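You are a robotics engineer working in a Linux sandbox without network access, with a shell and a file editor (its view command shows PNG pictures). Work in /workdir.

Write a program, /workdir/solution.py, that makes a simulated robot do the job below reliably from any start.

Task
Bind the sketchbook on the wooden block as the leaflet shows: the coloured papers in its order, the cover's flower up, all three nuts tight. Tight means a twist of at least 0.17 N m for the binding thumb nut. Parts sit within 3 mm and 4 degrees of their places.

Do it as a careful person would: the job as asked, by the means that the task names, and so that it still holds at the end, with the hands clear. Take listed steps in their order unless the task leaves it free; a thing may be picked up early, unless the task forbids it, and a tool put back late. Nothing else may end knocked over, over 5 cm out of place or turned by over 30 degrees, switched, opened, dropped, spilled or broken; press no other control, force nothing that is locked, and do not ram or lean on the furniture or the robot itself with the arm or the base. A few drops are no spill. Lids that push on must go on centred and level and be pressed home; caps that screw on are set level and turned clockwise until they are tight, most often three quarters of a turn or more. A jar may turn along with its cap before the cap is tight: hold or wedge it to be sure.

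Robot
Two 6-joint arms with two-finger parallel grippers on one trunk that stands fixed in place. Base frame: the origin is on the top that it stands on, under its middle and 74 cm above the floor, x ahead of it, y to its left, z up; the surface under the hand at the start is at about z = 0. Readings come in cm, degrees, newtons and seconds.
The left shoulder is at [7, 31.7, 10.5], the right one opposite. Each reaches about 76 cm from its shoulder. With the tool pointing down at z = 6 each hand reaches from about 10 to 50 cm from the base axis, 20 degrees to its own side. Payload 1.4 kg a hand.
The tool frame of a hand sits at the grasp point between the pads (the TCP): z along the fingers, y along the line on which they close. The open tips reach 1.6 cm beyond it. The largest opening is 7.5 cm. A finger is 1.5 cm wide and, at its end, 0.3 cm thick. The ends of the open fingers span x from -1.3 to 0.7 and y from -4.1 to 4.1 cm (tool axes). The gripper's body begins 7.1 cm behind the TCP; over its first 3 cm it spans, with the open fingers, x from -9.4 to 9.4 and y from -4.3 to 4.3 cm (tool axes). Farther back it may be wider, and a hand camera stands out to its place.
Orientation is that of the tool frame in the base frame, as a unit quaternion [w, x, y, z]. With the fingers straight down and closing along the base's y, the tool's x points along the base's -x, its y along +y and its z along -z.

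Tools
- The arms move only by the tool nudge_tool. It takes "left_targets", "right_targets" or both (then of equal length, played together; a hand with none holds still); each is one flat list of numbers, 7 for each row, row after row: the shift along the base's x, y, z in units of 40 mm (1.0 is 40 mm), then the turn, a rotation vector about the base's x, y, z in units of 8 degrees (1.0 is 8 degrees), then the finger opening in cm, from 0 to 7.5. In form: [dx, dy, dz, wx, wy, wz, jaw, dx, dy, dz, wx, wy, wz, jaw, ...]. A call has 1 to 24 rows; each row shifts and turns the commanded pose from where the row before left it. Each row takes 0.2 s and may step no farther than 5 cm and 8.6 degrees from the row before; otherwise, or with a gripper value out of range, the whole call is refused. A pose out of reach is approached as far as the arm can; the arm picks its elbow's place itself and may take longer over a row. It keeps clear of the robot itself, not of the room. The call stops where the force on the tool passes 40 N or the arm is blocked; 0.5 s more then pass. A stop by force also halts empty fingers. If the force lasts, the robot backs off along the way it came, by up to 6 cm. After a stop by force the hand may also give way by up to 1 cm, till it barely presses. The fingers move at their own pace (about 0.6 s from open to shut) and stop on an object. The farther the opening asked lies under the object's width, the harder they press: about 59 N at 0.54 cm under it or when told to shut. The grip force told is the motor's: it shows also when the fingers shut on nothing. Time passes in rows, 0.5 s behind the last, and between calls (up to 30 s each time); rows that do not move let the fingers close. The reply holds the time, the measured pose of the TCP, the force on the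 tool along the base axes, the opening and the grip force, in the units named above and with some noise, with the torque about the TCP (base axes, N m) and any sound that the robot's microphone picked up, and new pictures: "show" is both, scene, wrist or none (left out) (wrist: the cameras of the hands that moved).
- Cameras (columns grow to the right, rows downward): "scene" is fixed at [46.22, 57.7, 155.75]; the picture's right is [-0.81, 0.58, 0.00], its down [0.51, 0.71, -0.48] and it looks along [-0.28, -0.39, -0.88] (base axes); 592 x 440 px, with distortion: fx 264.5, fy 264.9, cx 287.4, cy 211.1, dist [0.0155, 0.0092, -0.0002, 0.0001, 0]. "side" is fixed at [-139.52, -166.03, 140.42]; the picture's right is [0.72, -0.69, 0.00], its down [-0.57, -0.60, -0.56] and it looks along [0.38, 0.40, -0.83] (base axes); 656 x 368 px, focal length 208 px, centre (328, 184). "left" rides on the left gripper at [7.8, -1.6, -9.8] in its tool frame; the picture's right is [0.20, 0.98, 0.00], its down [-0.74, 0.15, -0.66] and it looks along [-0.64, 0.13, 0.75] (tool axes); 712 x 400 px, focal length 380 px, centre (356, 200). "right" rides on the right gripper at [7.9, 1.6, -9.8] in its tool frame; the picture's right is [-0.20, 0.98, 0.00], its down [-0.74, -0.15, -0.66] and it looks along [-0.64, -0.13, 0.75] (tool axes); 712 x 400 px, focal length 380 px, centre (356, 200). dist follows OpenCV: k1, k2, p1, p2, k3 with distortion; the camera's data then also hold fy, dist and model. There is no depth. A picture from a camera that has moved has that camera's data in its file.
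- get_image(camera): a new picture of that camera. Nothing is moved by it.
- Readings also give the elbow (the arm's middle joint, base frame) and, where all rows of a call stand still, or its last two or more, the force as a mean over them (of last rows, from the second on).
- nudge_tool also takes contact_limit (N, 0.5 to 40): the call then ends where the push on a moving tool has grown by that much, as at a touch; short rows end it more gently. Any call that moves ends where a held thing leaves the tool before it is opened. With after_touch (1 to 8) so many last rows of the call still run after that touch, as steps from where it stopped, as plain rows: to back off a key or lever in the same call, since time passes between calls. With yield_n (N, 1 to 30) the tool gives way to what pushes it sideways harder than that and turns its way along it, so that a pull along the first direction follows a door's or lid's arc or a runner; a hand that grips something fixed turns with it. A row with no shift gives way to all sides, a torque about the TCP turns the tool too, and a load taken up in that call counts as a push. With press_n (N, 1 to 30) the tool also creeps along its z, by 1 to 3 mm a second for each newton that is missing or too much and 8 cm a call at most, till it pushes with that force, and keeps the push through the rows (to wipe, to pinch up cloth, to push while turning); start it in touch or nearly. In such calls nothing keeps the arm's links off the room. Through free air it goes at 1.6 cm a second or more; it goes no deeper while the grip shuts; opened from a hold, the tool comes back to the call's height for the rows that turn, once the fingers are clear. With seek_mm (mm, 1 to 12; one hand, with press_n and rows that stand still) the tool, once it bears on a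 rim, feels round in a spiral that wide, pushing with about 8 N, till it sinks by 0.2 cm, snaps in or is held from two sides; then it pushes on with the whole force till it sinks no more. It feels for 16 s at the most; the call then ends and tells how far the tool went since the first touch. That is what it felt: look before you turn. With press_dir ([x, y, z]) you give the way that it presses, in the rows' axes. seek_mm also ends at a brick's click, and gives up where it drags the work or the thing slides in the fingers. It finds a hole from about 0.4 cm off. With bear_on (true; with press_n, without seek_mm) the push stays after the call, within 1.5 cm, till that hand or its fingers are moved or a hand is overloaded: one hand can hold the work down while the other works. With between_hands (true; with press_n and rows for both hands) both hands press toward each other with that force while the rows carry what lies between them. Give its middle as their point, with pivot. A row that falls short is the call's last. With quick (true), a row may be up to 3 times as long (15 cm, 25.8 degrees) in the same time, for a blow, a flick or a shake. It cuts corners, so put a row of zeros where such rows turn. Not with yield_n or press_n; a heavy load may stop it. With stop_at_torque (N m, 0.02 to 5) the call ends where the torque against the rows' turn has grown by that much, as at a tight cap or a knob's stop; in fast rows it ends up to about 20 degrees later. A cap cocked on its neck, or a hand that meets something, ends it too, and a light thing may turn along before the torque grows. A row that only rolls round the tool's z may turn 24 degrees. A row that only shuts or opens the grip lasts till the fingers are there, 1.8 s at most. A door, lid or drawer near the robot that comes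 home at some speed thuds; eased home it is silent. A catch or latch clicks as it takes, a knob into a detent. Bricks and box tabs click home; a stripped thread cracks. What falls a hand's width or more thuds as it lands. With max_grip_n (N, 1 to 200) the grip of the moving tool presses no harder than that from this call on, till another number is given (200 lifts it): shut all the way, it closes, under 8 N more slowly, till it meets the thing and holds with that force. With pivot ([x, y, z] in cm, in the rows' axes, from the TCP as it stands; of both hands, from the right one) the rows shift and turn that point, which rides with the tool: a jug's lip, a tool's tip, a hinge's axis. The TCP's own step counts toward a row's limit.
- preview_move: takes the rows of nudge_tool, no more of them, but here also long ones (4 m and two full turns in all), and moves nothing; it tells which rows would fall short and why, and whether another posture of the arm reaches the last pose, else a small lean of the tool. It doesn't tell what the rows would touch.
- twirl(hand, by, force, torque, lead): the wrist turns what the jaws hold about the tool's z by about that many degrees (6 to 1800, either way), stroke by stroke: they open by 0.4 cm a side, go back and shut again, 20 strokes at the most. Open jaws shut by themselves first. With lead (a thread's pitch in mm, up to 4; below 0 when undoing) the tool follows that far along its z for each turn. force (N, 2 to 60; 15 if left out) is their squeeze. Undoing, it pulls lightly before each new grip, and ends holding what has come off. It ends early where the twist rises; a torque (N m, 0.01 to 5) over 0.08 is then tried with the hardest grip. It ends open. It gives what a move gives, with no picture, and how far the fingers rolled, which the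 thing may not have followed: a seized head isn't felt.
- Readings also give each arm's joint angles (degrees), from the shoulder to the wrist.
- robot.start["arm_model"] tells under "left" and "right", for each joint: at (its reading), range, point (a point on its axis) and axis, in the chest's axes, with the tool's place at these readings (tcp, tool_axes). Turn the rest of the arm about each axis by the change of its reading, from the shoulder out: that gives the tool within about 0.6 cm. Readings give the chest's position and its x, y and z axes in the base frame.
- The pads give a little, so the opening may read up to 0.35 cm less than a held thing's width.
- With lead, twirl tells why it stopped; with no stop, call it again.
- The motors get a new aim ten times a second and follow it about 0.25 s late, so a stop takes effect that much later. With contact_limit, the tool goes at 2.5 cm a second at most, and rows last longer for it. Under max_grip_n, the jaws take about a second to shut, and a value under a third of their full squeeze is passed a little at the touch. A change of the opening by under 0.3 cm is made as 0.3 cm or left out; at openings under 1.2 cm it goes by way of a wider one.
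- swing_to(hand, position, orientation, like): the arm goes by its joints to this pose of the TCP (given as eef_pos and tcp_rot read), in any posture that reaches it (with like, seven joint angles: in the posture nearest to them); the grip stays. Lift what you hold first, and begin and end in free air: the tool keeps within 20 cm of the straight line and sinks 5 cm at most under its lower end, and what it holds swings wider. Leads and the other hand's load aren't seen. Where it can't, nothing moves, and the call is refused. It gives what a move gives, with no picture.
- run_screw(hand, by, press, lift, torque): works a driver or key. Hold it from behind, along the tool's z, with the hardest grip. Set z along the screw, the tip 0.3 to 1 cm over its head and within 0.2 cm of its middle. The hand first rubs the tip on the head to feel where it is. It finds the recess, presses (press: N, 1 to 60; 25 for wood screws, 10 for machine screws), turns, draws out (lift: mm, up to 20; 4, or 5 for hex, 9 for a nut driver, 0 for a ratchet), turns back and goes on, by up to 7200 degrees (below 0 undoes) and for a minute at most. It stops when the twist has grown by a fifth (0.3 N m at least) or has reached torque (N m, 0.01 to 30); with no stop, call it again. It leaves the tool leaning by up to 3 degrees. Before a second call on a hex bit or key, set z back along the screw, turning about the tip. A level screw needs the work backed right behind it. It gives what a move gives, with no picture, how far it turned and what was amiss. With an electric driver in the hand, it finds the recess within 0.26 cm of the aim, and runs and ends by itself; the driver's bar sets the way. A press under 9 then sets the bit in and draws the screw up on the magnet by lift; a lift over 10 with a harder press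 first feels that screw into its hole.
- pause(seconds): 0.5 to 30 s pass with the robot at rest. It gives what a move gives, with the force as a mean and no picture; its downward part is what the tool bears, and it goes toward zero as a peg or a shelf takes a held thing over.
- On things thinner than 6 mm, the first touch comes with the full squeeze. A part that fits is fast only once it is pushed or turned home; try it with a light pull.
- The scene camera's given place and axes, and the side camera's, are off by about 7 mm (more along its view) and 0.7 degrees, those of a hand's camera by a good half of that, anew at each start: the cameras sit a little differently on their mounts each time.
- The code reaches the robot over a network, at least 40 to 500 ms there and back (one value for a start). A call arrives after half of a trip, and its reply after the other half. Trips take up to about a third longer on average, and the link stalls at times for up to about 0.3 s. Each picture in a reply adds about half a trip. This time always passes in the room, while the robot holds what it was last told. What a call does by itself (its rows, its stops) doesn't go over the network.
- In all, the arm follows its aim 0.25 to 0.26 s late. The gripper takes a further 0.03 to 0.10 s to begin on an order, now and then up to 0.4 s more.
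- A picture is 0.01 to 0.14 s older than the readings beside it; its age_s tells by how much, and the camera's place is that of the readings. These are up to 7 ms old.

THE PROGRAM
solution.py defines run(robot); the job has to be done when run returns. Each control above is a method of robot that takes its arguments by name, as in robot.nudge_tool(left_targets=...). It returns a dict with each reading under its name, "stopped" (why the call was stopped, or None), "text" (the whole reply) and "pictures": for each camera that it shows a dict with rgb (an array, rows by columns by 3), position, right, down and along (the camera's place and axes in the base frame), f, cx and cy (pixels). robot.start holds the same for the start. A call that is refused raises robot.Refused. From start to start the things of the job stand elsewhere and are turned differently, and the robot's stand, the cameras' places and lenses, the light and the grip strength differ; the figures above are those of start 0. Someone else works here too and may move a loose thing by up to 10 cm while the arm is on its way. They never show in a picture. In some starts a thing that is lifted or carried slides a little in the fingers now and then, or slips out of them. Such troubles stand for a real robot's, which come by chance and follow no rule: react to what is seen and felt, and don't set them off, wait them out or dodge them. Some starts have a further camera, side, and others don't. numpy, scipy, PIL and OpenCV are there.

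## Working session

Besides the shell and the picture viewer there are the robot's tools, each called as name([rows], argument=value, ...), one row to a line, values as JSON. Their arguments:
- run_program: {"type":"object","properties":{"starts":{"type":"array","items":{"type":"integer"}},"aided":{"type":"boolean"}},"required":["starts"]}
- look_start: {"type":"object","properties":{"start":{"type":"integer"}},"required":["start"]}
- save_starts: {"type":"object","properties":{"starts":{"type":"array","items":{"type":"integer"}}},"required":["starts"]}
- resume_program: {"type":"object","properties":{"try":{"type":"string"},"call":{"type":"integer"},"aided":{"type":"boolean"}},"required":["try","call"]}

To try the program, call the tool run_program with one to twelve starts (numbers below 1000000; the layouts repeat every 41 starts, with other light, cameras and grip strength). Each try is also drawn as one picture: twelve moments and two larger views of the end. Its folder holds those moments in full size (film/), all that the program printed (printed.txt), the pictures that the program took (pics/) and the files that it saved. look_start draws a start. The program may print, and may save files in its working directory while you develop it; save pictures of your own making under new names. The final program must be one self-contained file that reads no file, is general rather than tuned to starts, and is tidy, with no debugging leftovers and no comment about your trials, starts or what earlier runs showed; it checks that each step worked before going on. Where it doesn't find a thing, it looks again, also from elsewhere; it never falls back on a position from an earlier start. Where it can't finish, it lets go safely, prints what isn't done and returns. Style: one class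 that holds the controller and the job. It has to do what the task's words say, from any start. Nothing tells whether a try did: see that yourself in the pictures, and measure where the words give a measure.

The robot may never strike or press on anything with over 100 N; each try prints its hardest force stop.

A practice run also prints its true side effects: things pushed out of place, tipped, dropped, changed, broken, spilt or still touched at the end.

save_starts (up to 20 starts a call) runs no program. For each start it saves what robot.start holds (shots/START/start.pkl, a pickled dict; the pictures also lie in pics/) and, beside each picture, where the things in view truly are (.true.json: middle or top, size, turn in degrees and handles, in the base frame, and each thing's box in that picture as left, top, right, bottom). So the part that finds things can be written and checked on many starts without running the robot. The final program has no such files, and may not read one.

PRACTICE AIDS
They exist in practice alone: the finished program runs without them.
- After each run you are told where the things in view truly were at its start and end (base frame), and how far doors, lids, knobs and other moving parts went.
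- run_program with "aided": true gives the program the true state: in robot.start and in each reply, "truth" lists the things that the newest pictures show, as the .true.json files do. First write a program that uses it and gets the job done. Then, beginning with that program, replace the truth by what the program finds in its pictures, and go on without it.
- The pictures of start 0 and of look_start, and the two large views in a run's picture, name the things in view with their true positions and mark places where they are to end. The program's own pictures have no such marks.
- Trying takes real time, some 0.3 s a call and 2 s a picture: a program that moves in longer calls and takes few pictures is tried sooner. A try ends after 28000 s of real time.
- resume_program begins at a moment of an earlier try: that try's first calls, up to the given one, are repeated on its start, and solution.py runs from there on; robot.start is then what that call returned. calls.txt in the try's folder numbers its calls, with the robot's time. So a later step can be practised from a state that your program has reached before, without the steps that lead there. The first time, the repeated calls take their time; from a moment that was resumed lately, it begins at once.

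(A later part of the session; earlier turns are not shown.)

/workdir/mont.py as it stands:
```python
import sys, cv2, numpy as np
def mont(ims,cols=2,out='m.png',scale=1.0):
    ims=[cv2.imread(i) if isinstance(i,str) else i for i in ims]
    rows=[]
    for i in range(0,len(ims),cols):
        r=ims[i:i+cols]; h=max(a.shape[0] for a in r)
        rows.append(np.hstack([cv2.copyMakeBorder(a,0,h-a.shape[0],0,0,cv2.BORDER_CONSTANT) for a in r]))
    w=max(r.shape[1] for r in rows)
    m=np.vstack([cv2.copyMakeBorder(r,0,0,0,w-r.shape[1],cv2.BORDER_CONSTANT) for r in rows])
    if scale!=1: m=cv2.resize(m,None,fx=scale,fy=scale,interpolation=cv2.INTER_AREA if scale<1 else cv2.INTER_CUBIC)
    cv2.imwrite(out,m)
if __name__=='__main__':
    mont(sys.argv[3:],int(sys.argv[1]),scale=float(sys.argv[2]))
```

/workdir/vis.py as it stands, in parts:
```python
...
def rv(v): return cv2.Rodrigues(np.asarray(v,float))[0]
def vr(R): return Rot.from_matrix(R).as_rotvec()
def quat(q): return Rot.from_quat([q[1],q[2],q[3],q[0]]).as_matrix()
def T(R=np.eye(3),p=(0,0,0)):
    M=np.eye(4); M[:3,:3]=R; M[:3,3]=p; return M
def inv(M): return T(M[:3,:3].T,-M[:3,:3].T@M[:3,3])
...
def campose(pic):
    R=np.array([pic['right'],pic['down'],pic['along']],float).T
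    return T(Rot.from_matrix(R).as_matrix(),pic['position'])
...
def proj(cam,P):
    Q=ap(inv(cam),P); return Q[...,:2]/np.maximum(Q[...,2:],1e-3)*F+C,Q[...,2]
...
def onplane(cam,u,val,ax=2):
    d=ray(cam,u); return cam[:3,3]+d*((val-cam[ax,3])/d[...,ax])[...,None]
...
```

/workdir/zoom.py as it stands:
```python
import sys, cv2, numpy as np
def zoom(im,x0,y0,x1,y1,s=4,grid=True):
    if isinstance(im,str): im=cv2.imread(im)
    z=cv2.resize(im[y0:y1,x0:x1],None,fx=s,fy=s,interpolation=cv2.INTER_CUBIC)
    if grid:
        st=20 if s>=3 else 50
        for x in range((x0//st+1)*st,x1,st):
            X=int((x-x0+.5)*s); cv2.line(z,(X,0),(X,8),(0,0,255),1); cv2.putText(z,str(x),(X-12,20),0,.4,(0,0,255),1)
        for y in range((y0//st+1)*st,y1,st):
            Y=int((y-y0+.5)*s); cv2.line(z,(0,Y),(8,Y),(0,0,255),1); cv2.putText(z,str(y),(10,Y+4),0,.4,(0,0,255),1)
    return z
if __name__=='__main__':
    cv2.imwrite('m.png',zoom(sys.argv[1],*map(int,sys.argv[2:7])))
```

View /workdir/m.png

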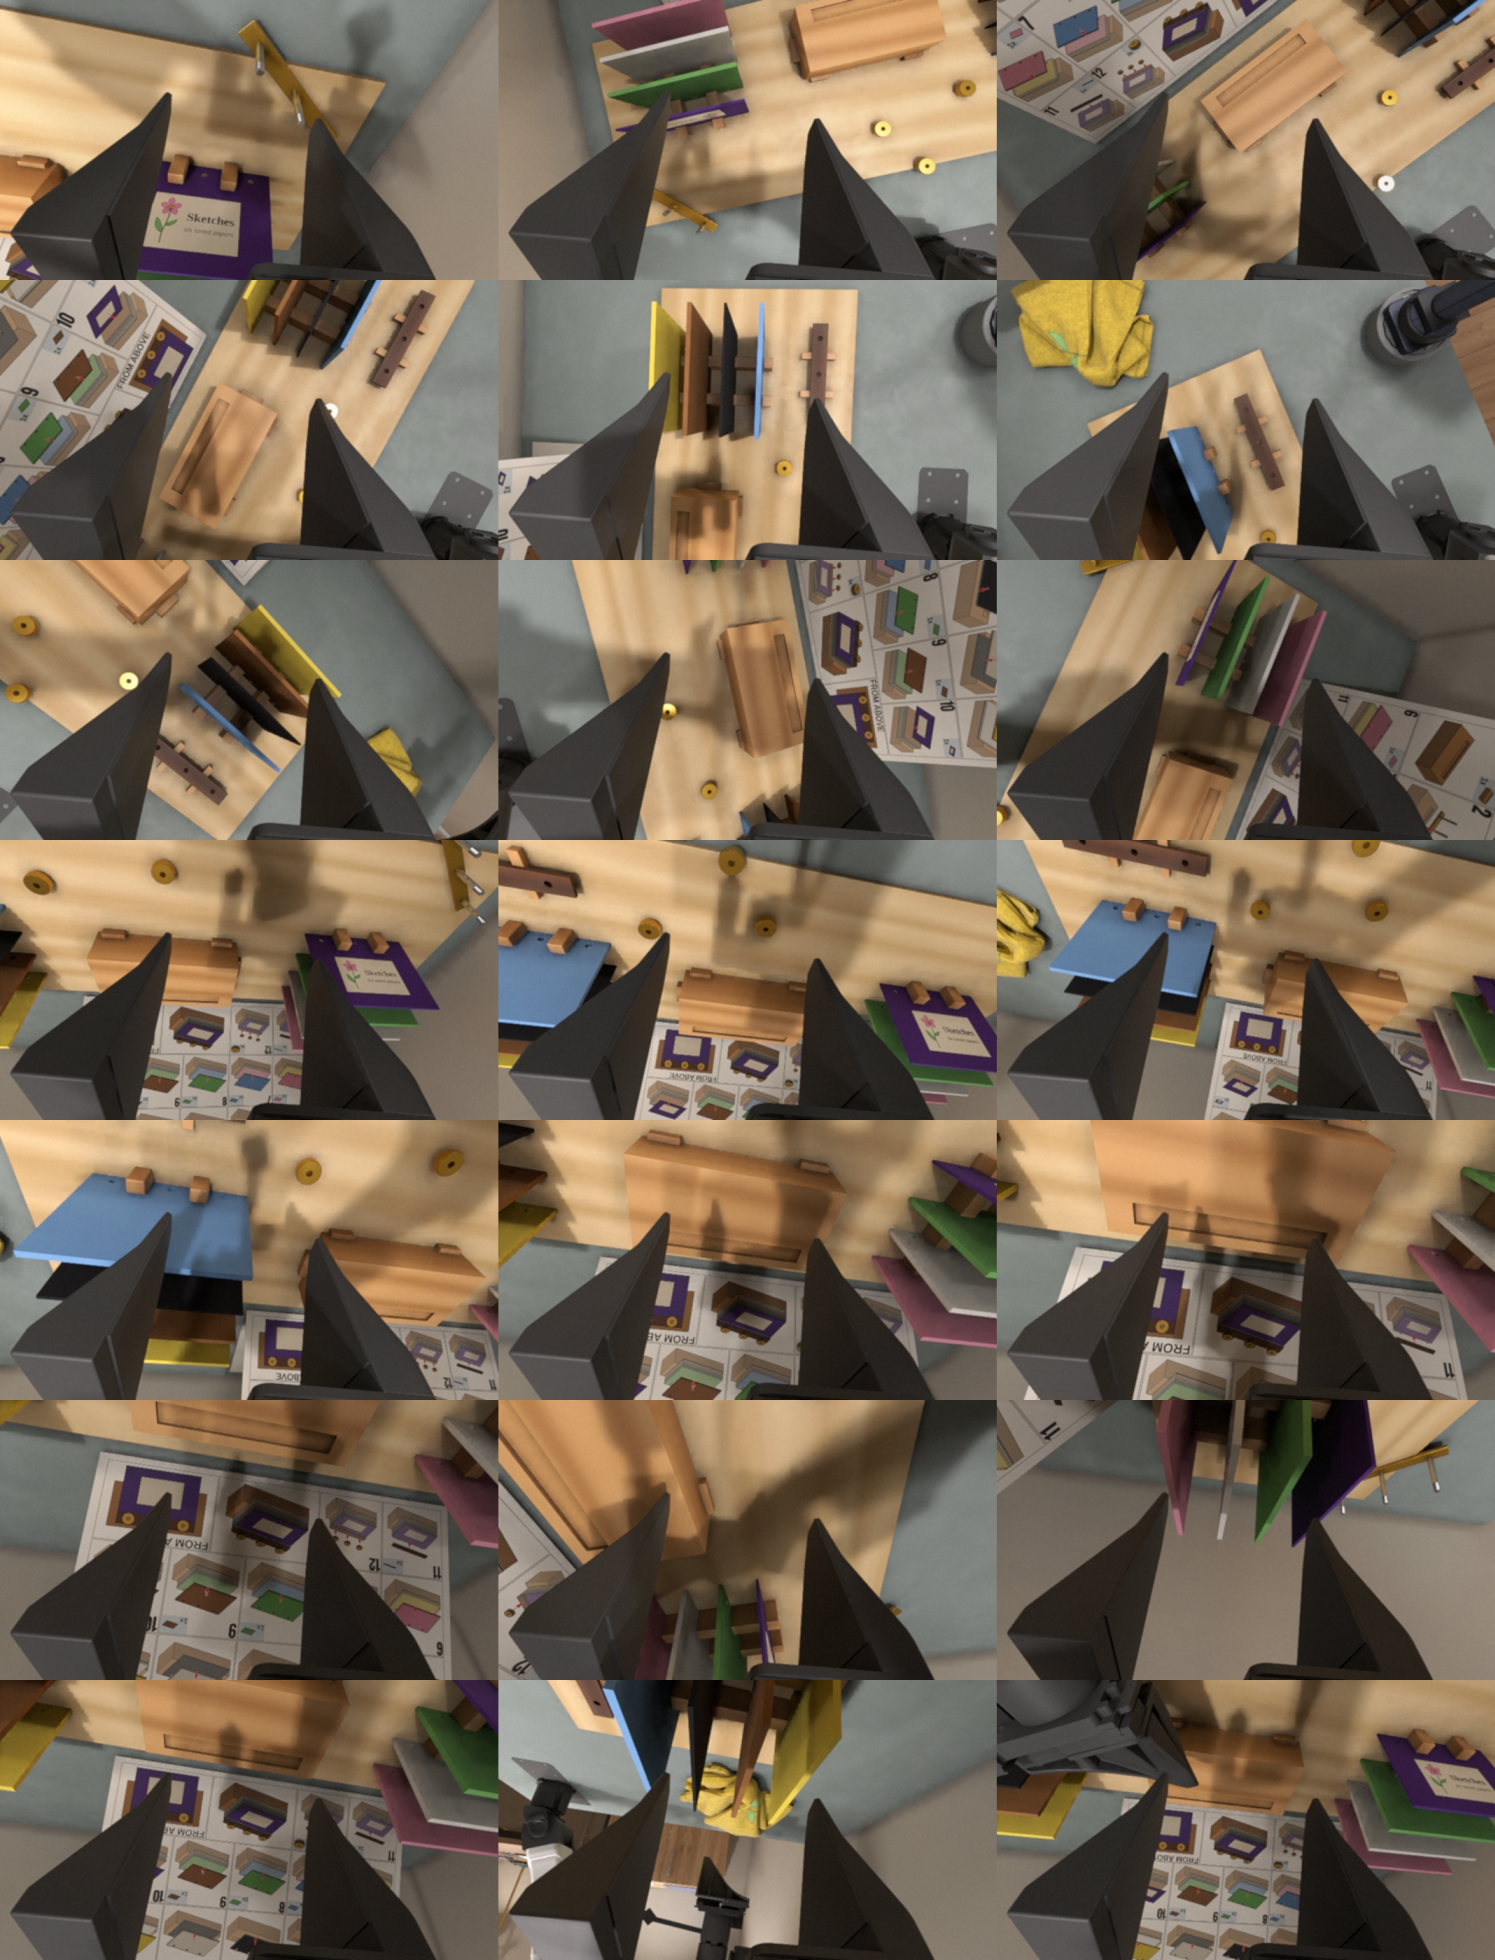

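```bash
cd /workdir && cat runs/007_start2/pics/085_left.json; echo; cat > t8.py <<'E'
from vis import *; from mont import mont; from zoom import zoom
log=pickle.load(open('runs/007_start2/log.pkl','rb'))
for i,l in enumerate(log): print(i,l['tag'],l['cam'],l['r'][l['cam']+'_width'],end=' | ')
print(log[0]['pic'].keys(), log[0]['pic']['right'], log[0]['r']['left_tcp_rot'], log[0]['r']['left_eef_pos'],log[0]['r']['text'])
def g(i): return (255*(log[i]['pic']['rgb'][:,:,::-1]/255.)**.55).astype(np.uint8)
mont([zoom(g(27),0,0,712,400,2),zoom(g(28),0,0,712,400,2)],1)
E
python t8.py
```

```text
{"position": [37.19, 31.95, 41.84], "right": [-0.7753, -0.6255, -0.0877], "down": [-0.6277, 0.7784, -0.0026], "along": [0.07, 0.053, -0.9962], "f": 380.3, "cx": 356.0, "cy": 200.0, "age_s": 0.067}
0 survey left 7.5 | 1 survey left 7.5 | 2 survey left 7.5 | 3 survey left 7.5 | 4 survey left 7.5 | 5 survey left 7.5 | 6 survey left 7.5 | 7 survey left 7.5 | 8 survey left 7.5 | 9 survey left 7.5 | 10 survey left 7.5 | 11 near left 7.5 | 12 near left 7.5 | 13 near left 7.5 | 14 near left 7.5 | 15 near left 7.5 | 16 near left 7.5 | 17 near left 7.5 | 18 near left 7.5 | 19 survey right 7.5 | 20 survey right 7.5 | 21 survey right 7.5 | 22 survey right 7.5 | 23 survey right 7.5 | 24 survey right 7.5 | 25 survey right 7.5 | 26 survey right 7.5 | 27 place right 7.5 | 28 place right 0.0 | 29 see right left 7.5 | 30 see right left 7.5 | dict_keys(['position', 'right', 'down', 'along', 'f', 'cx', 'cy', 'age_s', 'rgb']) [-0.199  -0.9756 -0.0929] [-0.045, 0.913, -0.204, 0.35] [29.2, 52.76, 29.23] t: 7.5
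left_eef_pos: [29.2, 52.76, 29.23]
left_tcp_rot: [-0.045, 0.913, -0.204, 0.35]
left_contact_force: [-0.5, 1.5, 1.5]
left_ft_torque: [0.01, 0.04, 0.0]
left_width: 7.5
left_gripper_force: 0.0
left_joint angles: [-70.0, 0.3, 0.0, 81.9, 85.2, 50.3, 89.4]
left_elbow: [6.69, 31.99, 36.91]
right_eef_pos: [39.71, -29.74, 13.11]
right_tcp_rot: [0.0, 0.003, 1.0, 0.002]
right_contact_force: [-0.7, 0.7, 1.1]
right_ft_torque: [0.0, 0.02, 0.01]
right_width: 7.5
right_gripper_force: 0.0
right_joint angles: [0.2, 24.8, 0.0, 72.9, 82.3, 89.8, 0.6]
right_elbow: [19.08, -29.89, 34.51]
left joints allow a turn about the tool's z of: [50.0, -20.0]
chest position: [-0.01, -0.01, 10.5]
chest axes: [[1.0, 0.0, 0.0], [0.0, 1.0, 0.0], [0.0, 0.0, 1.0]]
head pan, tilt: [26.6, 45.7]
```

View /workdir/m.png

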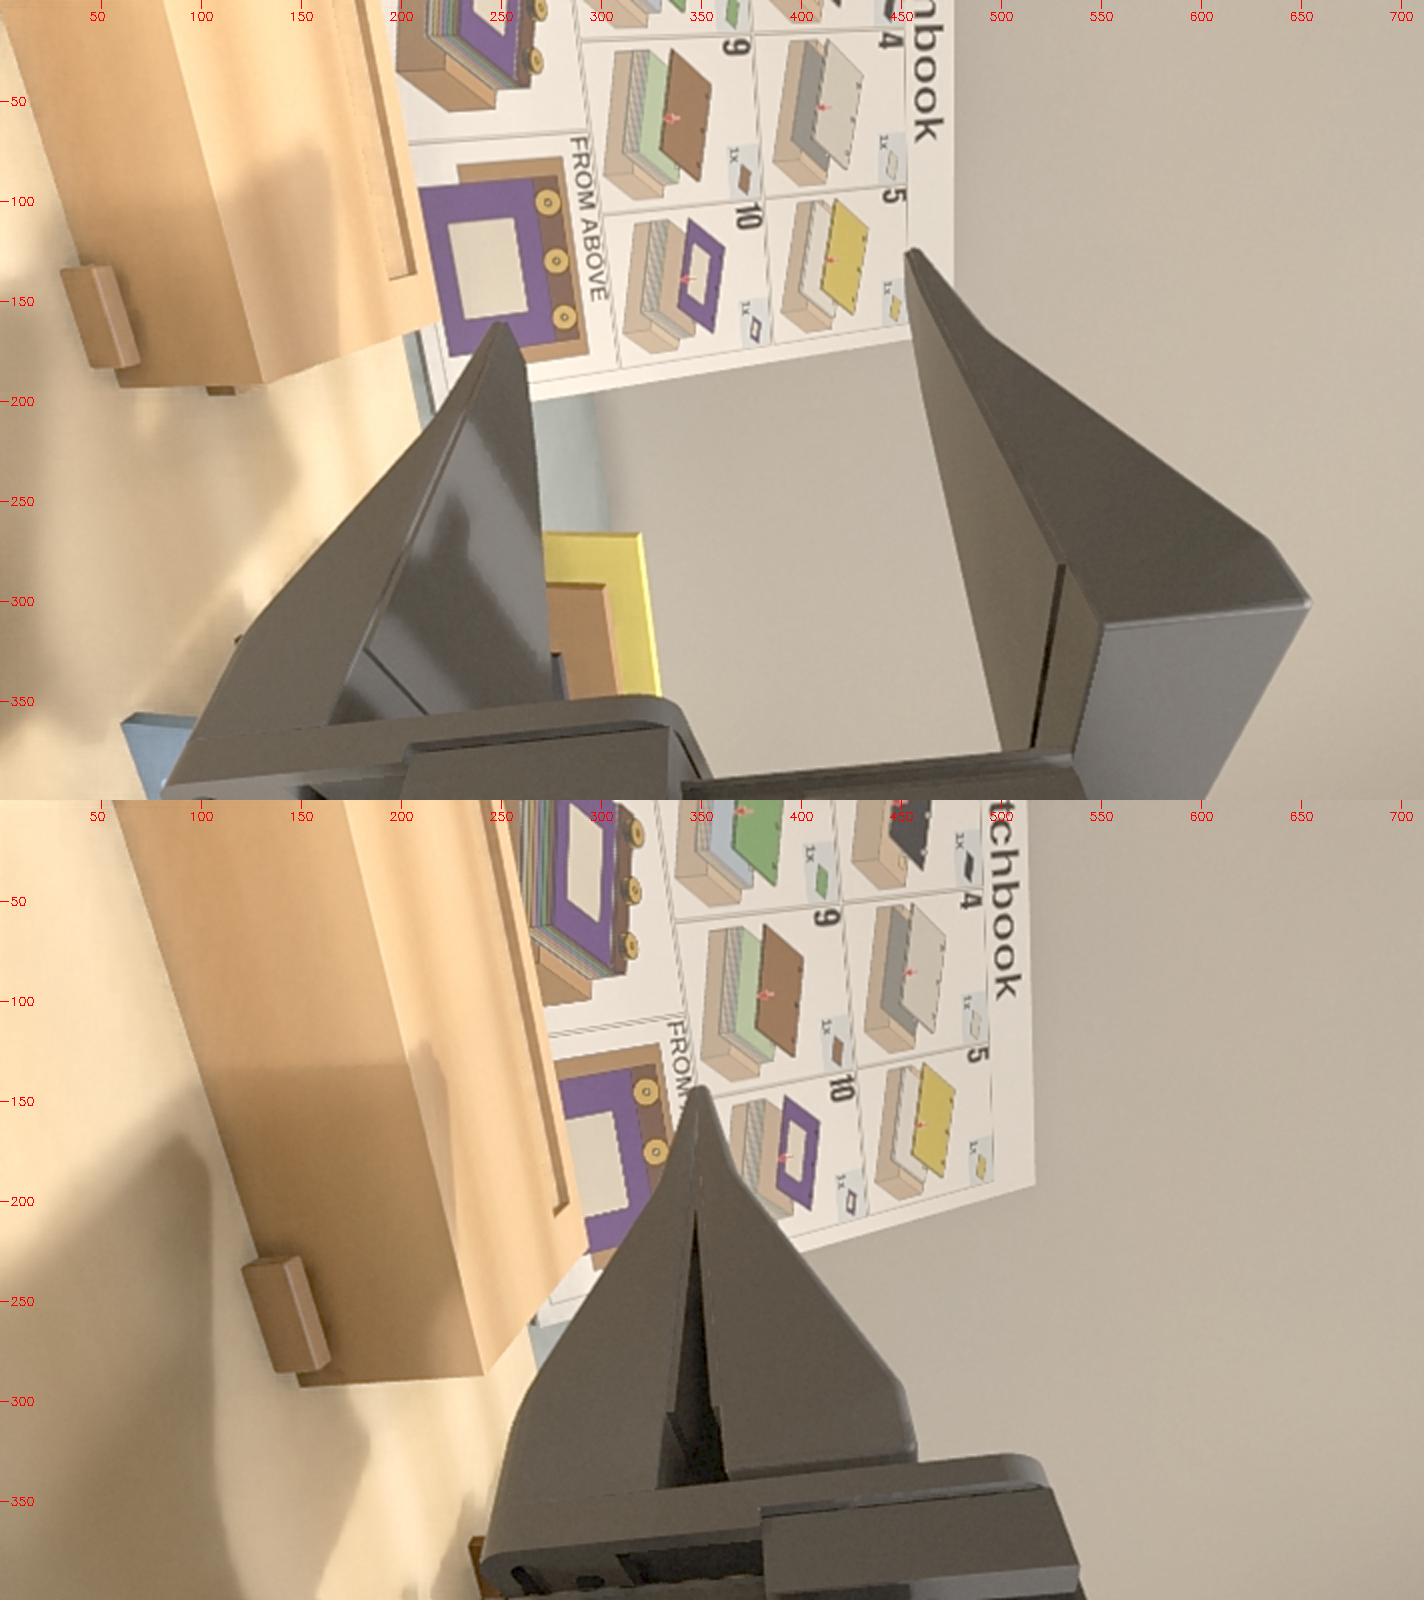

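```bash
cd /workdir && cat > t9.py <<'E'
from vis import *; from mont import mont; from zoom import zoom
from scipy.optimize import least_squares
np.set_printoptions(precision=2,suppress=True,linewidth=170)
log=pickle.load(open('runs/007_start2/log.pkl','rb'))
l=log[28]; X=inv(T(quat(l['r']['right_tcp_rot']),l['r']['right_eef_pos']))@campose(l['pic']); print(X[:3,3],np.degrees(vr(X[:3,:3])))
obs={'A':[(-1,3.75,(245.5,161)),(1,3.75,(460,124)),(-1,0,(343.5,144)),(1,0,(353,143))],
'K1':[(-1,3.75,(216,212)),(1,3.75,(493,166)),(-1,0,(327,195)),(1,0,(367,185))],
'K2':[(-1,3.75,(121,318)),(1,3.75,(635,269)),(-1,0,(265,292)),(1,0,(451,290))],
'I0':[(-1,3.75,(262,181)),(1,3.75,(452,140))]}
N=list(obs)
def f(x):
    M=T(X[:3,:3]@rv(x[3:6]),X[:3,3]+x[:3]); o=[x[:3]/.4,x[3:6]/.007]
    for i,n in enumerate(N):
        p=x[6+3*i:9+3*i]
        for s,w,u in obs[n]: o.append((proj(M,[p[0],s*(w+p[1]),p[2]])[0]-u)/1.5)
    return np.concatenate(o)
s=least_squares(f,np.r_[np.zeros(6),0,.3,1.6,0,.6,-1,0,2,-5,-1.3,0,1.6],loss='soft_l1')
print(s.x[:3],np.degrees(s.x[3:6])); print(s.x[6:].reshape(-1,3)); print(s.fun)
M=T(X[:3,:3]@rv(s.x[3:6]),X[:3,3]+s.x[:3])
for sg,u in((-1,(262,181)),(-1,(268,250)),(-1,(276,349)),(1,(452,140)),(1,(474,250)),(1,(500,375)),(-1,(253,161)),(1,(452,125)),(-1,(181,324)),(1,(530,282)),(1,(551,313))): print(u,onplane(M,u,sg*3.75,1))
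for h in('left','right'):
  Xs=[]
  for k in range(41):
    st=pickle.load(open(f'shots/{k}/start.pkl','rb')); X=inv(T(quat(st[h+'_tcp_rot']),st[h+'_eef_pos']))@campose(st['pictures'][h]); Xs.append(np.r_[X[:3,3],np.degrees(vr(X[:3,:3]))])
  print(h,np.mean(Xs,0),np.std(Xs,0))
E
python t9.py; python - <<'E'
import sys; sys.path.insert(0,'/workdir')
from zoom import zoom; import cv2, numpy as np
im=cv2.imread('/workdir/runs/007_start2/pics/082_left.png'); im=(255*(im/255.)**.5).astype(np.uint8)
cv2.imwrite('/workdir/m.png',zoom(im,0,0,320,200,4))
E
```

```text
[ 7.81  1.66 -9.76] [-29.52 -36.28  96.69]
[0.   0.08 0.  ] [-0.01 -0.1   0.02]
[[ 0.66  0.15  1.71]
 [ 0.6   0.6  -0.81]
 [ 0.14  2.41 -4.44]
 [-0.16 -0.15  1.83]]
[ 0.    0.21  0.   -0.03 -0.26  0.06  0.01  0.29  0.54 -0.2   0.92  0.01  0.04 -0.28 -0.18 -0.81  1.04  0.4   1.42 -1.45  0.26  1.17  0.03  6.13 -7.43 -0.9  -6.3  12.85
 -0.1  -1.24 -0.17 -3.78  0.15  2.09]
(262, 181) [-0.51 -3.75  1.95]
(268, 250) [-2.22 -3.75 -0.14]
(276, 349) [-4.45 -3.75 -2.95]
(452, 140) [-0.66  3.75  2.77]
(474, 250) [-2.94  3.75 -0.84]
(500, 375) [-4.91  3.75 -4.35]
(253, 161) [ 0.45 -3.75  1.98]
(452, 125) [0.1  3.75 2.61]
(181, 324) [ 0.95 -3.75 -5.1 ]
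(530, 282) [ 1.42  3.75 -5.39]
(551, 313) [ 1.8   3.75 -6.29]
left [  7.87  -1.64  -9.79 -34.36 -28.    74.74] [0.05 0.05 0.03 0.07 0.09 0.08]
right [  7.84   1.64  -9.81 -29.46 -36.25  96.8 ] [0.05 0.05 0.02 0.07 0.08 0.07]
```

View /workdir/m.png

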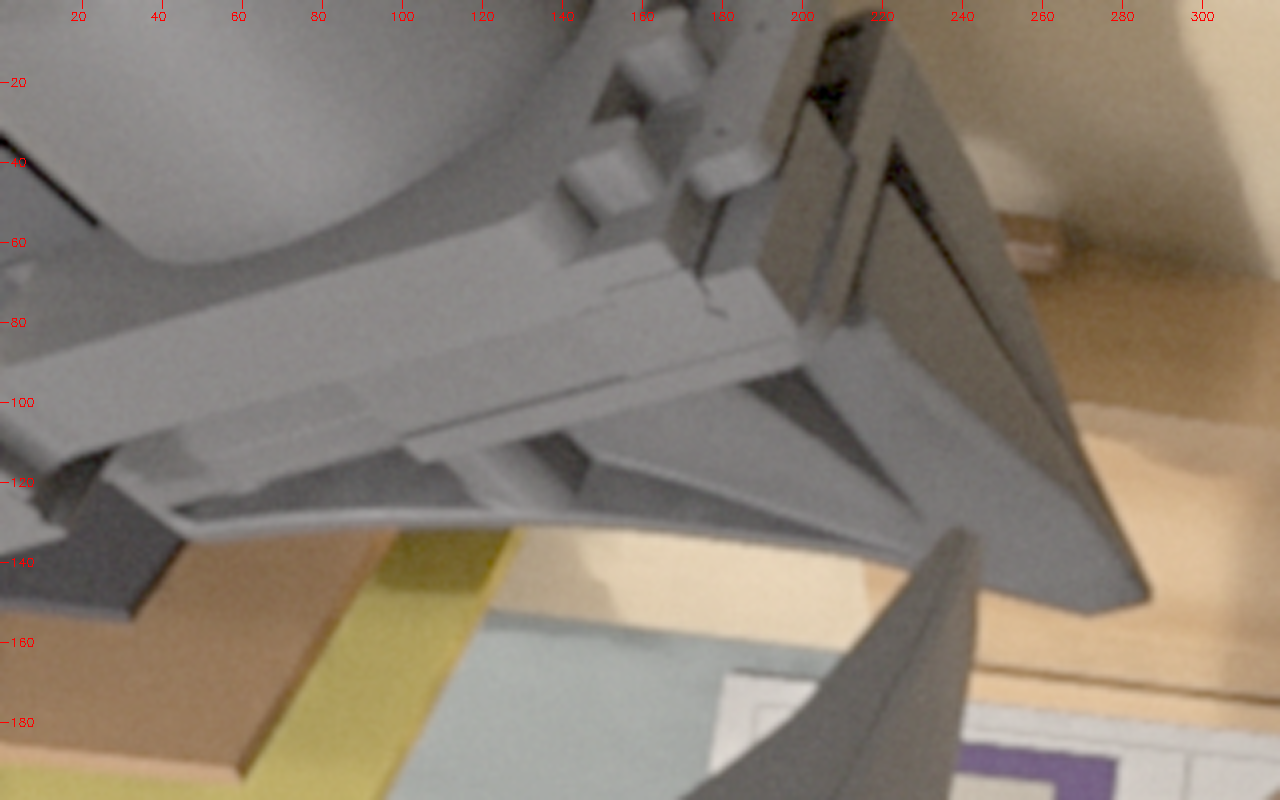

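```bash
mkdir -p /workdir/src && cd /workdir/src && cat > a_geometry.py <<'E'
"""Binds the sketchbook: post bar, covers and papers, spine strip, three thumb nuts.

Lengths are in cm and angles in degrees unless they belong to a rotation vector.
The work frame lies on the table under the middle of the block, x away from the robot.
"""
from types import SimpleNamespace

import cv2
import numpy as np
from scipy.optimize import least_squares
from scipy.spatial.transform import Rotation

LEFT, RIGHT = "left", "right"
DEG = np.pi / 180


# Rigid motions, as 4 x 4 matrices or stacks of them.

def motion(x):
    """The pose of a translation and a rotation vector."""
    x = np.asarray(x, float)
    pose = np.zeros(x.shape[:-1] + (4, 4))
    turn = Rotation.from_rotvec(x[..., 3:].reshape(-1, 3)).as_matrix()
    pose[..., :3, :3] = turn.reshape(x.shape[:-1] + (3, 3))
    pose[..., :3, 3] = x[..., :3]
    pose[..., 3, 3] = 1
    return pose


def gap(start, end):
    """Translation and rotation vector that lead from one pose to another, in the outer axes."""
    turn = end[..., :3, :3] @ np.swapaxes(start[..., :3, :3], -1, -2)
    vector = Rotation.from_matrix(turn.reshape(-1, 3, 3)).as_rotvec().reshape(turn.shape[:-1])
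    return np.concatenate([end[..., :3, 3] - start[..., :3, 3], vector], -1)


def shift(x, y, z):
    return motion([x, y, z, 0, 0, 0])


def turn(x=0, y=0, z=0):
    return motion([0, 0, 0, x * DEG, y * DEG, z * DEG])


def axes(x, y, z, origin=(0, 0, 0)):
    pose = shift(*origin)
    pose[:3, :3] = Rotation.from_matrix(np.array([x, y, z], float).T).as_matrix()
    return pose


def carry(pose, points):
    return np.asarray(points) @ np.swapaxes(pose[..., :3, :3], -1, -2) + (
        pose[..., None, :3, 3] if pose.ndim > 2 else pose[:3, 3])


def spread(along, about):
    """Six standard deviations of a pose from those of its place (cm) and its turn (degrees)."""
    return np.r_[np.ones(3) * along, np.ones(3) * about * DEG]


def heading(pose):
    return np.arctan2(pose[1, 0] - pose[0, 1], pose[0, 0] + pose[1, 1]) / DEG


inverse = np.linalg.inv
norm = np.linalg.norm
DOWN = turn(y=180)


# The arms. Joints: yaw, shoulder, elbow, wrist pitch, wrist swing, roll.

FOOT = {LEFT: (6.02, 30, 10.5), RIGHT: (6.02, -30, 10.5)}
JOINT_PLACES = np.array([[0, 0, 0], [2, 0, 0], [0, 0, 26.4], [-6, 0, 24.5], [0, 0, 7.4], [0, 0, 0]])
JOINT_AXES = np.array([[0, 0, 1], [0, 1, 0], [0, 1, 0], [0, 1, 0], [-1, 0, 0], [0, 0, 1]])
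FLANGE = shift(4.41, 0, 16.63)
LOWEST = np.array([-140, -88, 2, -88, -88, -118])
HIGHEST = np.array([140, 118, 175, 88, 88, 118])
LINK_MASSES = np.array([0, 1.5, 1.0, 0.47, 0.4, 0.7])
LINK_CENTRES = np.array([[0, 0, 0], [0, 0, 13.2], [-3, 0, 12.2], [0, 0, 3.7], [0, 0, 1], [1.5, 0, 7]])
MOUNT = {LEFT: motion(np.r_[7.87, -1.64, -9.79, np.array([-34.36, -28.0, 74.74]) * DEG]),
         RIGHT: motion(np.r_[7.84, 1.64, -9.81, np.array([-29.46, -36.25, 96.8]) * DEG])}


def link_frames(joints):
    """The frames of the six links and of the TCP, from the arm's foot."""
    turns = np.asarray(joints, float)[..., None] * DEG * JOINT_AXES
    steps = motion(np.concatenate([np.broadcast_to(JOINT_PLACES, turns.shape), turns], -1))
    frames = [steps[..., 0, :, :]]
    for k in range(1, 6):
        frames.append(frames[-1] @ steps[..., k, :, :])
    return np.stack(frames + [frames[-1] @ FLANGE], -3)


def gravity_torques(joints):
    frames = link_frames(joints)[..., :6, :, :]
    origins = frames[..., :3, 3]
    centres = origins + (frames[..., :3, :3] @ LINK_CENTRES[..., None])[..., 0]
    beyond = np.triu(np.ones((6, 6))) * LINK_MASSES
    levers = beyond @ centres - beyond.sum(1)[:, None] * origins
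    hinges = (frames[..., :3, :3] @ JOINT_AXES[..., None])[..., 0]
    return (np.cross(levers, [0, 0, -0.0981]) * hinges).sum(-1)


def joints_for(pose):
    """The joint angles for a TCP pose given from the arm's foot; NaN beyond its reach."""
    wrist = (pose @ inverse(FLANGE))[:3, 3]
    yaw = np.arctan2(wrist[1], wrist[0]) / DEG
    along = (turn(z=-yaw) @ pose)[:3, 2]
    swing = np.arcsin(np.clip(along[1], -1, 1)) / DEG
    pitch = (np.arctan2(along[0], along[2]) / DEG + 30) % 360 - 30
    roll = heading(inverse(turn(z=yaw) @ turn(y=pitch) @ turn(x=-swing)) @ pose)
    out = norm(wrist[:2]) - JOINT_PLACES[1, 0] - JOINT_PLACES[4, 2] * np.sin(pitch * DEG)
    up = wrist[2] - JOINT_PLACES[4, 2] * np.cos(pitch * DEG)
    upper, fore = norm(JOINT_PLACES[2]), norm(JOINT_PLACES[3])
    cosine = (out ** 2 + up ** 2 - upper ** 2 - fore ** 2) / (2 * upper * fore)
    if not abs(cosine) < 1:
        return np.full(6, np.nan)
    bend = np.arccos(cosine)
    shoulder = (np.arctan2(out, up) - np.arctan2(fore * np.sin(bend), upper + fore * cosine)) / DEG
    elbow = (bend + np.arctan2(-JOINT_PLACES[3, 0], JOINT_PLACES[3, 2])) / DEG
    return np.array([yaw, shoulder, elbow, pitch - shoulder - elbow, swing, roll])


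def joint_room(joints):
    """Degrees left to the nearest joint limit."""
    return np.nan_to_num(np.minimum(joints - LOWEST, HIGHEST - joints), nan=-99).min(-1)


E
cat > b_vision.py <<'E'
# Shapes are lists of primitives: (kind, pose, size).

def box(centre, size):
    return "box", shift(*centre), np.array(size) / 2


def rod(centre, radius, height):
    return "rod", shift(*centre), np.array([radius, radius, height / 2])


def ring(centre, radius):
    return "ring", shift(*centre), np.array([radius, radius, 0])


def stroke(start, end):
    return "stroke", shift(*start), np.array(end) - start


def placed(pose, shape):
    return [(kind, pose @ own, size) for kind, own, size in shape]


def outline(shape, eye, step):
    """Points on the edges that face the eye, and the edges' directions there."""
    points, directions = [], []
    for kind, pose, size in shape:
        local = (eye - pose[:3, 3]) @ pose[:3, :3]
        lines, circles = [], []
        if kind == "stroke":
            lines.append((size / 2, size / 2))
        elif kind == "box":
            for axis in np.flatnonzero(size > 0.3):
                for a, b in ((1, 1), (1, -1), (-1, 1), (-1, -1)):
                    side = np.roll([0, a, b], axis)
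                    if (side * local > size).any():
                        lines.append((side * size, np.eye(3)[axis] * size))
        else:
            circles.append((size[2], 0, np.pi))
        if kind == "rod":
            facing = np.arctan2(local[1], local[0])
            half = np.arccos(min(1, size[0] / (norm(local[:2]) + 1e-9)))
            if half > 0:
                circles.append((-size[2], facing, half))
                lines += [(size * [np.cos(a), np.sin(a), 0], size * [0, 0, 1])
                          for a in (facing - half, facing + half)]
        for middle, half in lines:
            count = int(np.clip(2 * norm(half) / step, 1, 120))
            t = (np.arange(count)[:, None] + 0.5) / count * 2 - 1
            points.append(carry(pose, middle + t * half))
            directions.append(np.tile(pose[:3, :3] @ half / norm(half), (count, 1)))
        for height, middle, half in circles:
            count = int(max(2 * half * size[0] / step, 4 * half, 1))
            a = middle + ((np.arange(count) + 0.5) / count * 2 - 1) * half
            points.append(carry(pose, np.c_[size[0] * np.cos(a), size[0] * np.sin(a), height + 0 * a]))
            directions.append(np.c_[-np.sin(a), np.cos(a), 0 * a] @ pose[:3, :3].T)
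    return np.vstack(points), np.vstack(directions)


def solids(shape):
    """The boxes and rods of a shape as stacks of inverse poses and half sizes."""
    kept = [(inverse(pose), size) for kind, pose, size in shape if kind in ("box", "rod")]
    return np.array([k[0] for k in kept]).reshape(-1, 4, 4), np.array([k[1] for k in kept]).reshape(-1, 1, 3)


def hidden(shape, eye, points):
    """Which points lie behind the shape's boxes and rods."""
    slim = [(kind, pose, size * [0.7, 0.7, 1] if kind == "rod" else size) for kind, pose, size in shape]
    into, half = solids(slim)
    start = carry(into, eye[None])
    ray = carry(into, points) - start + 1e-9
    near, far = (0.03 - half - start) / ray, (half - 0.03 - start) / ray
    enter, leave = np.minimum(near, far).max(-1), np.maximum(near, far).min(-1)
    return ((enter < leave) & (enter < 1) & (leave > 0)).any(0)


def distances(shape, points):
    """Signed distance of each point from the nearest of the shape's boxes and rods."""
    into, half = solids(shape)
    over = np.abs(carry(into, points)) - half
    return (norm(np.maximum(over, 0), axis=-1) + np.minimum(over.max(-1), 0)).min(0, initial=99)


# Fitting shapes to the edges in pictures. A view holds a picture and its camera's pose.

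def pixels(view, local):
    return local[..., :2] / np.maximum(local[..., 2:], 0.5) * view.focal + view.centre


def project(view, points):
    return pixels(view, carry(inverse(view.camera), points))


def on_level(view, spots, height):
    """Where the rays through these pixels meet a level plane."""
    flat = (np.asarray(spots, float) - view.centre) / view.focal
    rays = np.concatenate([flat, np.ones(flat.shape[:-1] + (1,))], -1) @ view.camera[:3, :3].T
    return view.camera[:3, 3] + rays * ((height - view.camera[2, 3]) / rays[..., 2:])


def lookup(image, spots, border=cv2.BORDER_REPLICATE):
    flat = spots.reshape(-1, spots.shape[-2], 2).astype(np.float32)
    values = cv2.remap(image, flat, None, cv2.INTER_LINEAR, borderMode=border)
    return values.reshape(spots.shape[:-1] + image.shape[2:])


def in_sight(view, points):
    """Which points are in the picture and not behind a hand."""
    spots = np.round(project(view, points)).astype(int)
    height, width = view.free.shape
    return view.free[spots[..., 1].clip(0, height - 1), spots[..., 0].clip(0, width - 1)] > 0


def seen_edges(view, shape, pose, others, step, framed=True):
    eye = view.camera[:3, 3]
    points, directions = outline(shape, carry(inverse(pose), eye), step)
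    world = carry(pose, points)
    keep = in_sight(view, world) if framed else np.ones(len(points), bool)
    keep[keep] = ~hidden(placed(pose, shape) + others, eye, world[keep])
    return points[keep], directions[keep]


def edge_geometry(view, pose, points, directions, pivot):
    """Pixels and normals of model edges, and how they shift with a small motion about the pivot."""
    into = inverse(view.camera) @ pose
    local = carry(into, points)
    spots = pixels(view, local)
    along = pixels(view, local + 0.01 * directions @ into[:3, :3].T) - spots
    normals = along[:, ::-1] * [-1, 1] / (norm(along, axis=1)[:, None] + 1e-12)
    depth = np.maximum(local[:, 2:], 0.5)
    slope = np.c_[normals, -(normals * local[:, :2] / depth).sum(1)] * view.focal / depth @ into[:3, :3]
    return spots, normals, np.c_[slope, np.cross(points - pivot, slope)]


def nearby_edges(view, spots, normals, reach):
    """Offsets and weights of the three strongest edges along each normal."""
    across, along = np.arange(-reach - 2, reach + 2.1, 0.5), np.arange(-2, 2.1, 1)
    grid = (spots[:, None, None] + along[:, None, None] * (normals[:, ::-1] * [1, -1])[:, None, None]
            + across[:, None] * normals[:, None, None])
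    profile = lookup(view.log, grid).mean(1)
    slope = norm(profile[:, 3:] - profile[:, :-3], axis=2)
    before, here, after = slope[:, :-2], slope[:, 1:-1], slope[:, 2:]
    peaks = np.where((here >= before) & (here > after), here, 0)
    offsets = across[1:-4] + 0.75 + 0.25 * (before - after) / np.minimum(before - 2 * here + after, -1e-6)
    best = np.argsort(-peaks, 1)[:, :3]
    weights = np.clip((np.take_along_axis(peaks, best, 1) - 0.03) / 0.1, 0, 1)
    return np.take_along_axis(offsets, best, 1), weights


def edge_distances(view):
    """For eight directions, each pixel's distance from an edge that runs that way."""
    if view.distances is None:
        smooth = cv2.GaussianBlur(view.log, (0, 0), 0.8)
        dx, dy = cv2.Sobel(smooth, -1, 1, 0) / 8, cv2.Sobel(smooth, -1, 0, 1) / 8
        angle = np.arctan2(2 * (dx * dy).sum(2), (dx * dx - dy * dy).sum(2)) / 2 + np.pi / 2
        edges = cv2.Canny((dx * 2000).astype(np.int16), (dy * 2000).astype(np.int16), 35, 60, L2gradient=True)
        edges = (edges > 0) & (view.free > 0)
        view.distances = np.array([
            cv2.distanceTransform(np.uint8(~(edges & (np.abs(np.sin(angle - k * np.pi / 8)) < 0.3))), cv2.DIST_L2, 3)
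            for k in range(8)]).clip(0, 60).astype(np.uint8)
    return view.distances


def edge_score(view, poses, points, directions, width):
    """For each pose, how well the model's points fall on edges that run their way."""
    into = (inverse(view.camera) @ poses).astype(np.float32)
    spots = pixels(view, carry(into, points.astype(np.float32)))
    along = pixels(view, carry(into, (points + 0.1 * directions).astype(np.float32))) - spots
    way = np.round(np.arctan2(along[..., 1], along[..., 0]) * 8 / np.pi).astype(int) % 8
    column = np.round(spots[..., 0]).clip(0, view.free.shape[1] - 1).astype(int)
    row = np.round(spots[..., 1]).clip(0, view.free.shape[0] - 1).astype(int)
    near = np.maximum(0, 1 - edge_distances(view)[way, row, column] / width)
    return ((near - 0.3) * (view.free[row, column] > 0)).sum(-1)


def about(pivot, x):
    return shift(*pivot) @ motion(x) @ shift(*-pivot)


def search_pose(views, shape, pose, covariance, others, pivot, step, count):
    """The best of many poses drawn round the expected one, narrowed down in rounds."""
    random = np.random.default_rng(0)
    models, slopes = [], []
    for view in views:
        points, directions = seen_edges(view, shape, pose, others, step, framed=False)
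        spots, _, slope = edge_geometry(view, pose, points, directions, pivot)
        leeway = 2 * np.sqrt(((slope @ covariance) * slope).sum(1))[:, None]
        near = np.flatnonzero((np.abs(spots - view.centre) < view.centre + np.minimum(leeway, 120)).all(1))
        near = random.permutation(near)[:300]
        models.append((view, points[near], directions[near]))
        slopes.append(slope[near])
    slopes = np.vstack(slopes)
    if len(slopes) < 8:
        return pose
    tries = random.multivariate_normal(np.zeros(6), covariance, count)
    for width in (16, 11, 8, 6, 4):
        score = np.concatenate([sum(edge_score(view, pose @ about(pivot, part), points, directions, width)
                                    for view, points, directions in models)
                                for part in np.array_split(tries, len(tries) // 1000 + 1)])
        best = tries[np.argsort(-score)[:count // 200 + 8]]
        jitter = inverse(inverse(covariance) + slopes.T @ slopes / len(slopes) / (0.17 * width) ** 2)
        tries = np.repeat(best, 40, 0) + random.multivariate_normal(np.zeros(6), jitter, 40 * len(best))
        tries[::40] = best
    return pose @ about(pivot, best[0])


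def fit_pose(views, shape, expected, doubt, others=(), pivot=(0, 0, 0), step=0.4, tries=0,
             reaches=(6, 4, 3, 2)):
    """Fits a shape's pose to the edges in the views.

    doubt is the spread or covariance of the expected pose, in the shape's axes and about the pivot.
    Gives the pose, its information matrix, and the number and share of edge points that matched.
    """
    covariance = np.diag(doubt ** 2) if doubt.ndim == 1 else doubt
    pivot, others, prior = np.array(pivot, float), list(others), inverse(covariance)
    pose = search_pose(views, shape, expected, covariance, others, pivot, step, tries) if tries else expected
    for reach in reaches:
        matches = []
        for view in views:
            points, directions = seen_edges(view, shape, pose, others, step)
            if len(points):
                spots, normals, _ = edge_geometry(view, pose, points, directions, pivot)
                offsets, weights = nearby_edges(view, spots, normals, reach)
                matches.append((view, points, directions, spots, normals, offsets, weights))
        if not matches:
            return SimpleNamespace(pose=pose, information=np.zeros((6, 6)), matched=0, share=0)
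        for round_ in range(6):
            scale = max(0.5, reach / (1.5 + 0.7 * round_))
            information, pull, trust = np.zeros((6, 6)), np.zeros(6), []
            for view, points, directions, spots, normals, offsets, weights in matches:
                now, _, slope = edge_geometry(view, pose, points, directions, pivot)
                misses = offsets - ((now - spots) * normals).sum(1)[:, None]
                votes = weights * np.exp(-0.5 * (misses / scale) ** 2)
                votes /= votes.sum(1)[:, None] + 0.1
                information += slope.T @ (slope * votes.sum(1)[:, None]) / scale ** 2
                pull += slope.T @ (votes * misses).sum(1) / scale ** 2
                trust.append(votes.sum(1))
            moved = gap(np.eye(4), shift(*-pivot) @ inverse(expected) @ pose @ shift(*pivot))
            pose = pose @ about(pivot, np.linalg.solve(information + prior, pull - prior @ moved))
    good = np.concatenate(trust) > 0.5
    return SimpleNamespace(pose=pose, information=information, matched=good.sum(), share=good.mean())


E
cd /workdir && cat > f1.py <<'E'
import pickle
exec(open('src/a_geometry.py').read()); exec(open('src/b_vision.py').read())
np.set_printoptions(precision=2,suppress=True,linewidth=170)
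def mk(pic,h):
    free=np.zeros((400,712),np.uint8); free[5:-5,5:-5]=1
    return SimpleNamespace(rgb=pic['rgb'],log=cv2.GaussianBlur(np.log(pic['rgb'].astype(np.float32)+25),(0,0),.6),free=free,focal=pic['f'],centre=np.array([pic['cx'],pic['cy']])-.5,camera=MOUNT[h],distances=None)
V=[]
for k in range(44):
    st=pickle.load(open(f'shots/{k}/start.pkl','rb'))
    for h in(LEFT,RIGHT): V.append((mk(st['pictures'][h],h),st[h+'_width'],h))
# segments for finger s=+1
SEG=np.array([[[.66,.2,1.5],[.6,.55,-.6]],[[.55,.75,-1.1],[.25,2.0,-3.6]],[[-.8,0,1.5],[-4.4,0,-3.2]],[[.62,.0,1.7],[.62,.2,1.7]]])
def shape(S,w): return [stroke(a*[1,s,1]+[0,s*w/2,0],b*[1,s,1]+[0,s*w/2,0]) for s in(-1,1) for a,b in S]
poses=[None]*len(V)
for it in range(5):
    data=[];sh=[]
    for i,(v,w,h) in enumerate(V):
        f=fit_pose([v],shape(SEG,w),np.eye(4),spread(.3,.4),pivot=MOUNT[h][:3,3],step=.15,tries=1500,reaches=(6,4,3) if it<2 else (5,3,2)); poses[i]=f.pose; sh.append(f.share); v.distances=None
        for s in(-1,1):
            for j,(a,b) in enumerate(SEG):
                n=max(2,int(norm(b-a)/.2)); t=(np.arange(n)[:,None]+.5)/n; P=(a+t*(b-a))*[1,s,1]+[0,s*w/2,0]; D=np.tile((b-a)*[1,s,1]/norm(b-a),(n,1))
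                u,nr,_=edge_geometry(v,f.pose,P,D,np.zeros(3)); o,wt=nearby_edges(v,u,nr,5 if it<2 else 3); ok=(wt[:,0]>.7)&in_sight(v,carry(f.pose,P))
                if ok.sum(): data.append((i,s,j,t[ok],(u+nr*o[:,:1])[ok],nr[ok]))
    I=np.concatenate([[d[0]]*len(d[3]) for d in data]); S_=np.concatenate([[d[1]]*len(d[3]) for d in data]); J=np.concatenate([[d[2]]*len(d[3]) for d in data]); Tt=np.vstack([d[3] for d in data]); U=np.vstack([d[4] for d in data]); N=np.vstack([d[5] for d in data])
    W=np.array([v[1] for v in V]); M0=np.array([MOUNT[v[2]] for v in V]); X0=gap(np.eye(4),inverse(M0)@inverse(np.array(poses))@M0); ns=SEG.size
    def res(x):
        S=x[:ns].reshape(SEG.shape); X=x[ns:].reshape(-1,6); P=S[J,0]+Tt*(S[J,1]-S[J,0]); P[:,1]=S_*(P[:,1]+W[I]/2)
        E=inverse(M0@motion(X))[I]; Q=(E[:,:3,:3]@P[...,None])[...,0]+E[:,:3,3]
        e=((pixels(V[0][0],Q)-U)*N).sum(1)
        return np.r_[e/np.sqrt(1+np.abs(e))/1.0,(X/spread(.25,.25)).ravel(),((S-SEG)/.05).ravel()]
    import scipy.sparse as sp
    x=np.r_[SEG.ravel(),X0.ravel()]; n=len(I); A=sp.lil_matrix((n+X0.size+ns,len(x)),dtype=int)
    for c in range(6): A[np.arange(n),J*6+c]=1; A[np.arange(n),ns+I*6+c]=1
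    A[n+np.arange(X0.size),ns+np.arange(X0.size)]=1; A[n+X0.size+np.arange(ns),np.arange(ns)]=1
    r=least_squares(res,x,jac_sparsity=A,max_nfev=25,x_scale=np.r_[[.1]*ns,np.tile(spread(.1,.3),len(V))]); SEG=r.x[:ns].reshape(SEG.shape); X=r.x[ns:].reshape(-1,6)
    print(it,'share',np.percentile(sh,[0,10,50]),'rms',[np.median(np.abs(r.fun[:n][J==j])).round(2) for j in range(len(SEG))],'mean',X.mean(0)/spread(1,1),'sd',X.std(0)/spread(1,1)); print(SEG.reshape(-1,6))
pickle.dump((SEG,X),open('finger.pkl','wb'))
ims=[]
for i in (0,1,4,5):
    v,w,h=V[i]; v.camera=M0[i]@motion(X[i]); im=cv2.resize((255*(v.rgb[80:330,130:580,::-1]/255.)**.6).astype(np.uint8),None,fx=2,fy=2,interpolation=cv2.INTER_CUBIC)
    for p in project(v,outline(shape(SEG,w),np.zeros(3),.2)[0]): cv2.circle(im,(int((p[0]-130+.5)*2),int((p[1]-80+.5)*2)),1,(0,0,255),-1)
    ims.append(im)
from mont import mont; mont(ims,2)
E
time python f1.py
```

```text
0 share [0.81 0.85 0.89] rms [np.float64(0.1), np.float64(0.06), np.float64(0.24), np.float64(0.23)] mean [-0.   -0.04  0.04  0.01  0.01  0.01] sd [0.21 0.2  0.5  0.13 0.11 0.21]
[[ 0.61  0.24  1.5   0.58  0.64 -0.59]
 [ 0.61  0.7  -1.13  0.59  1.81 -3.71]
 [-0.67 -0.03  1.41 -4.65  0.19 -3.03]
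 [ 0.48 -0.    1.61  0.52  0.2   1.63]]
1 share [0.96 0.99 1.  ] rms [np.float64(0.09), np.float64(0.07), np.float64(0.25), np.float64(0.21)] mean [-0.01 -0.02  0.02  0.01  0.01  0.01] sd [0.21 0.2  0.5  0.13 0.1  0.21]
[[ 0.6   0.25  1.5   0.58  0.64 -0.6 ]
 [ 0.6   0.69 -1.12  0.6   1.78 -3.72]
 [-0.65 -0.04  1.39 -4.65  0.19 -3.02]
 [ 0.46  0.01  1.57  0.51  0.2   1.61]]
2 share [0.95 0.98 0.99] rms [np.float64(0.1), np.float64(0.08), np.float64(0.25), np.float64(0.22)] mean [-0.01 -0.01  0.02  0.01  0.01  0.01] sd [0.21 0.2  0.5  0.13 0.1  0.21]
[[ 0.59  0.24  1.49  0.57  0.63 -0.6 ]
 [ 0.59  0.68 -1.12  0.59  1.77 -3.71]
 [-0.64 -0.04  1.38 -4.64  0.19 -3.03]
 [ 0.46  0.01  1.54  0.52  0.21  1.58]]
3 share [0.95 0.97 0.99] rms [np.float64(0.1), np.float64(0.08), np.float64(0.25), np.float64(0.22)] mean [-0.   -0.    0.02  0.    0.01  0.01] sd [0.21 0.2  0.5  0.13 0.1  0.21]
[[ 0.59  0.24  1.49  0.57  0.63 -0.6 ]
 [ 0.59  0.68 -1.12  0.59  1.76 -3.7 ]
 [-0.63 -0.04  1.37 -4.63  0.18 -3.03]
 [ 0.47  0.01  1.51  0.53  0.21  1.56]]
4 share [0.95 0.98 0.99] rms [np.float64(0.1), np.float64(0.08), np.float64(0.25), np.float64(0.22)] mean [-0.    0.    0.02  0.    0.01  0.01] sd [0.21 0.2  0.5  0.13 0.1  0.21]
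[[ 0.59  0.23  1.48  0.57  0.62 -0.61]
 [ 0.59  0.67 -1.12  0.59  1.75 -3.69]
 [-0.63 -0.05  1.36 -4.62  0.18 -3.03]
 [ 0.49  0.01  1.49  0.53  0.21  1.54]]
real	0m55.501s
user	0m53.858s
sys	0m4.695s
```

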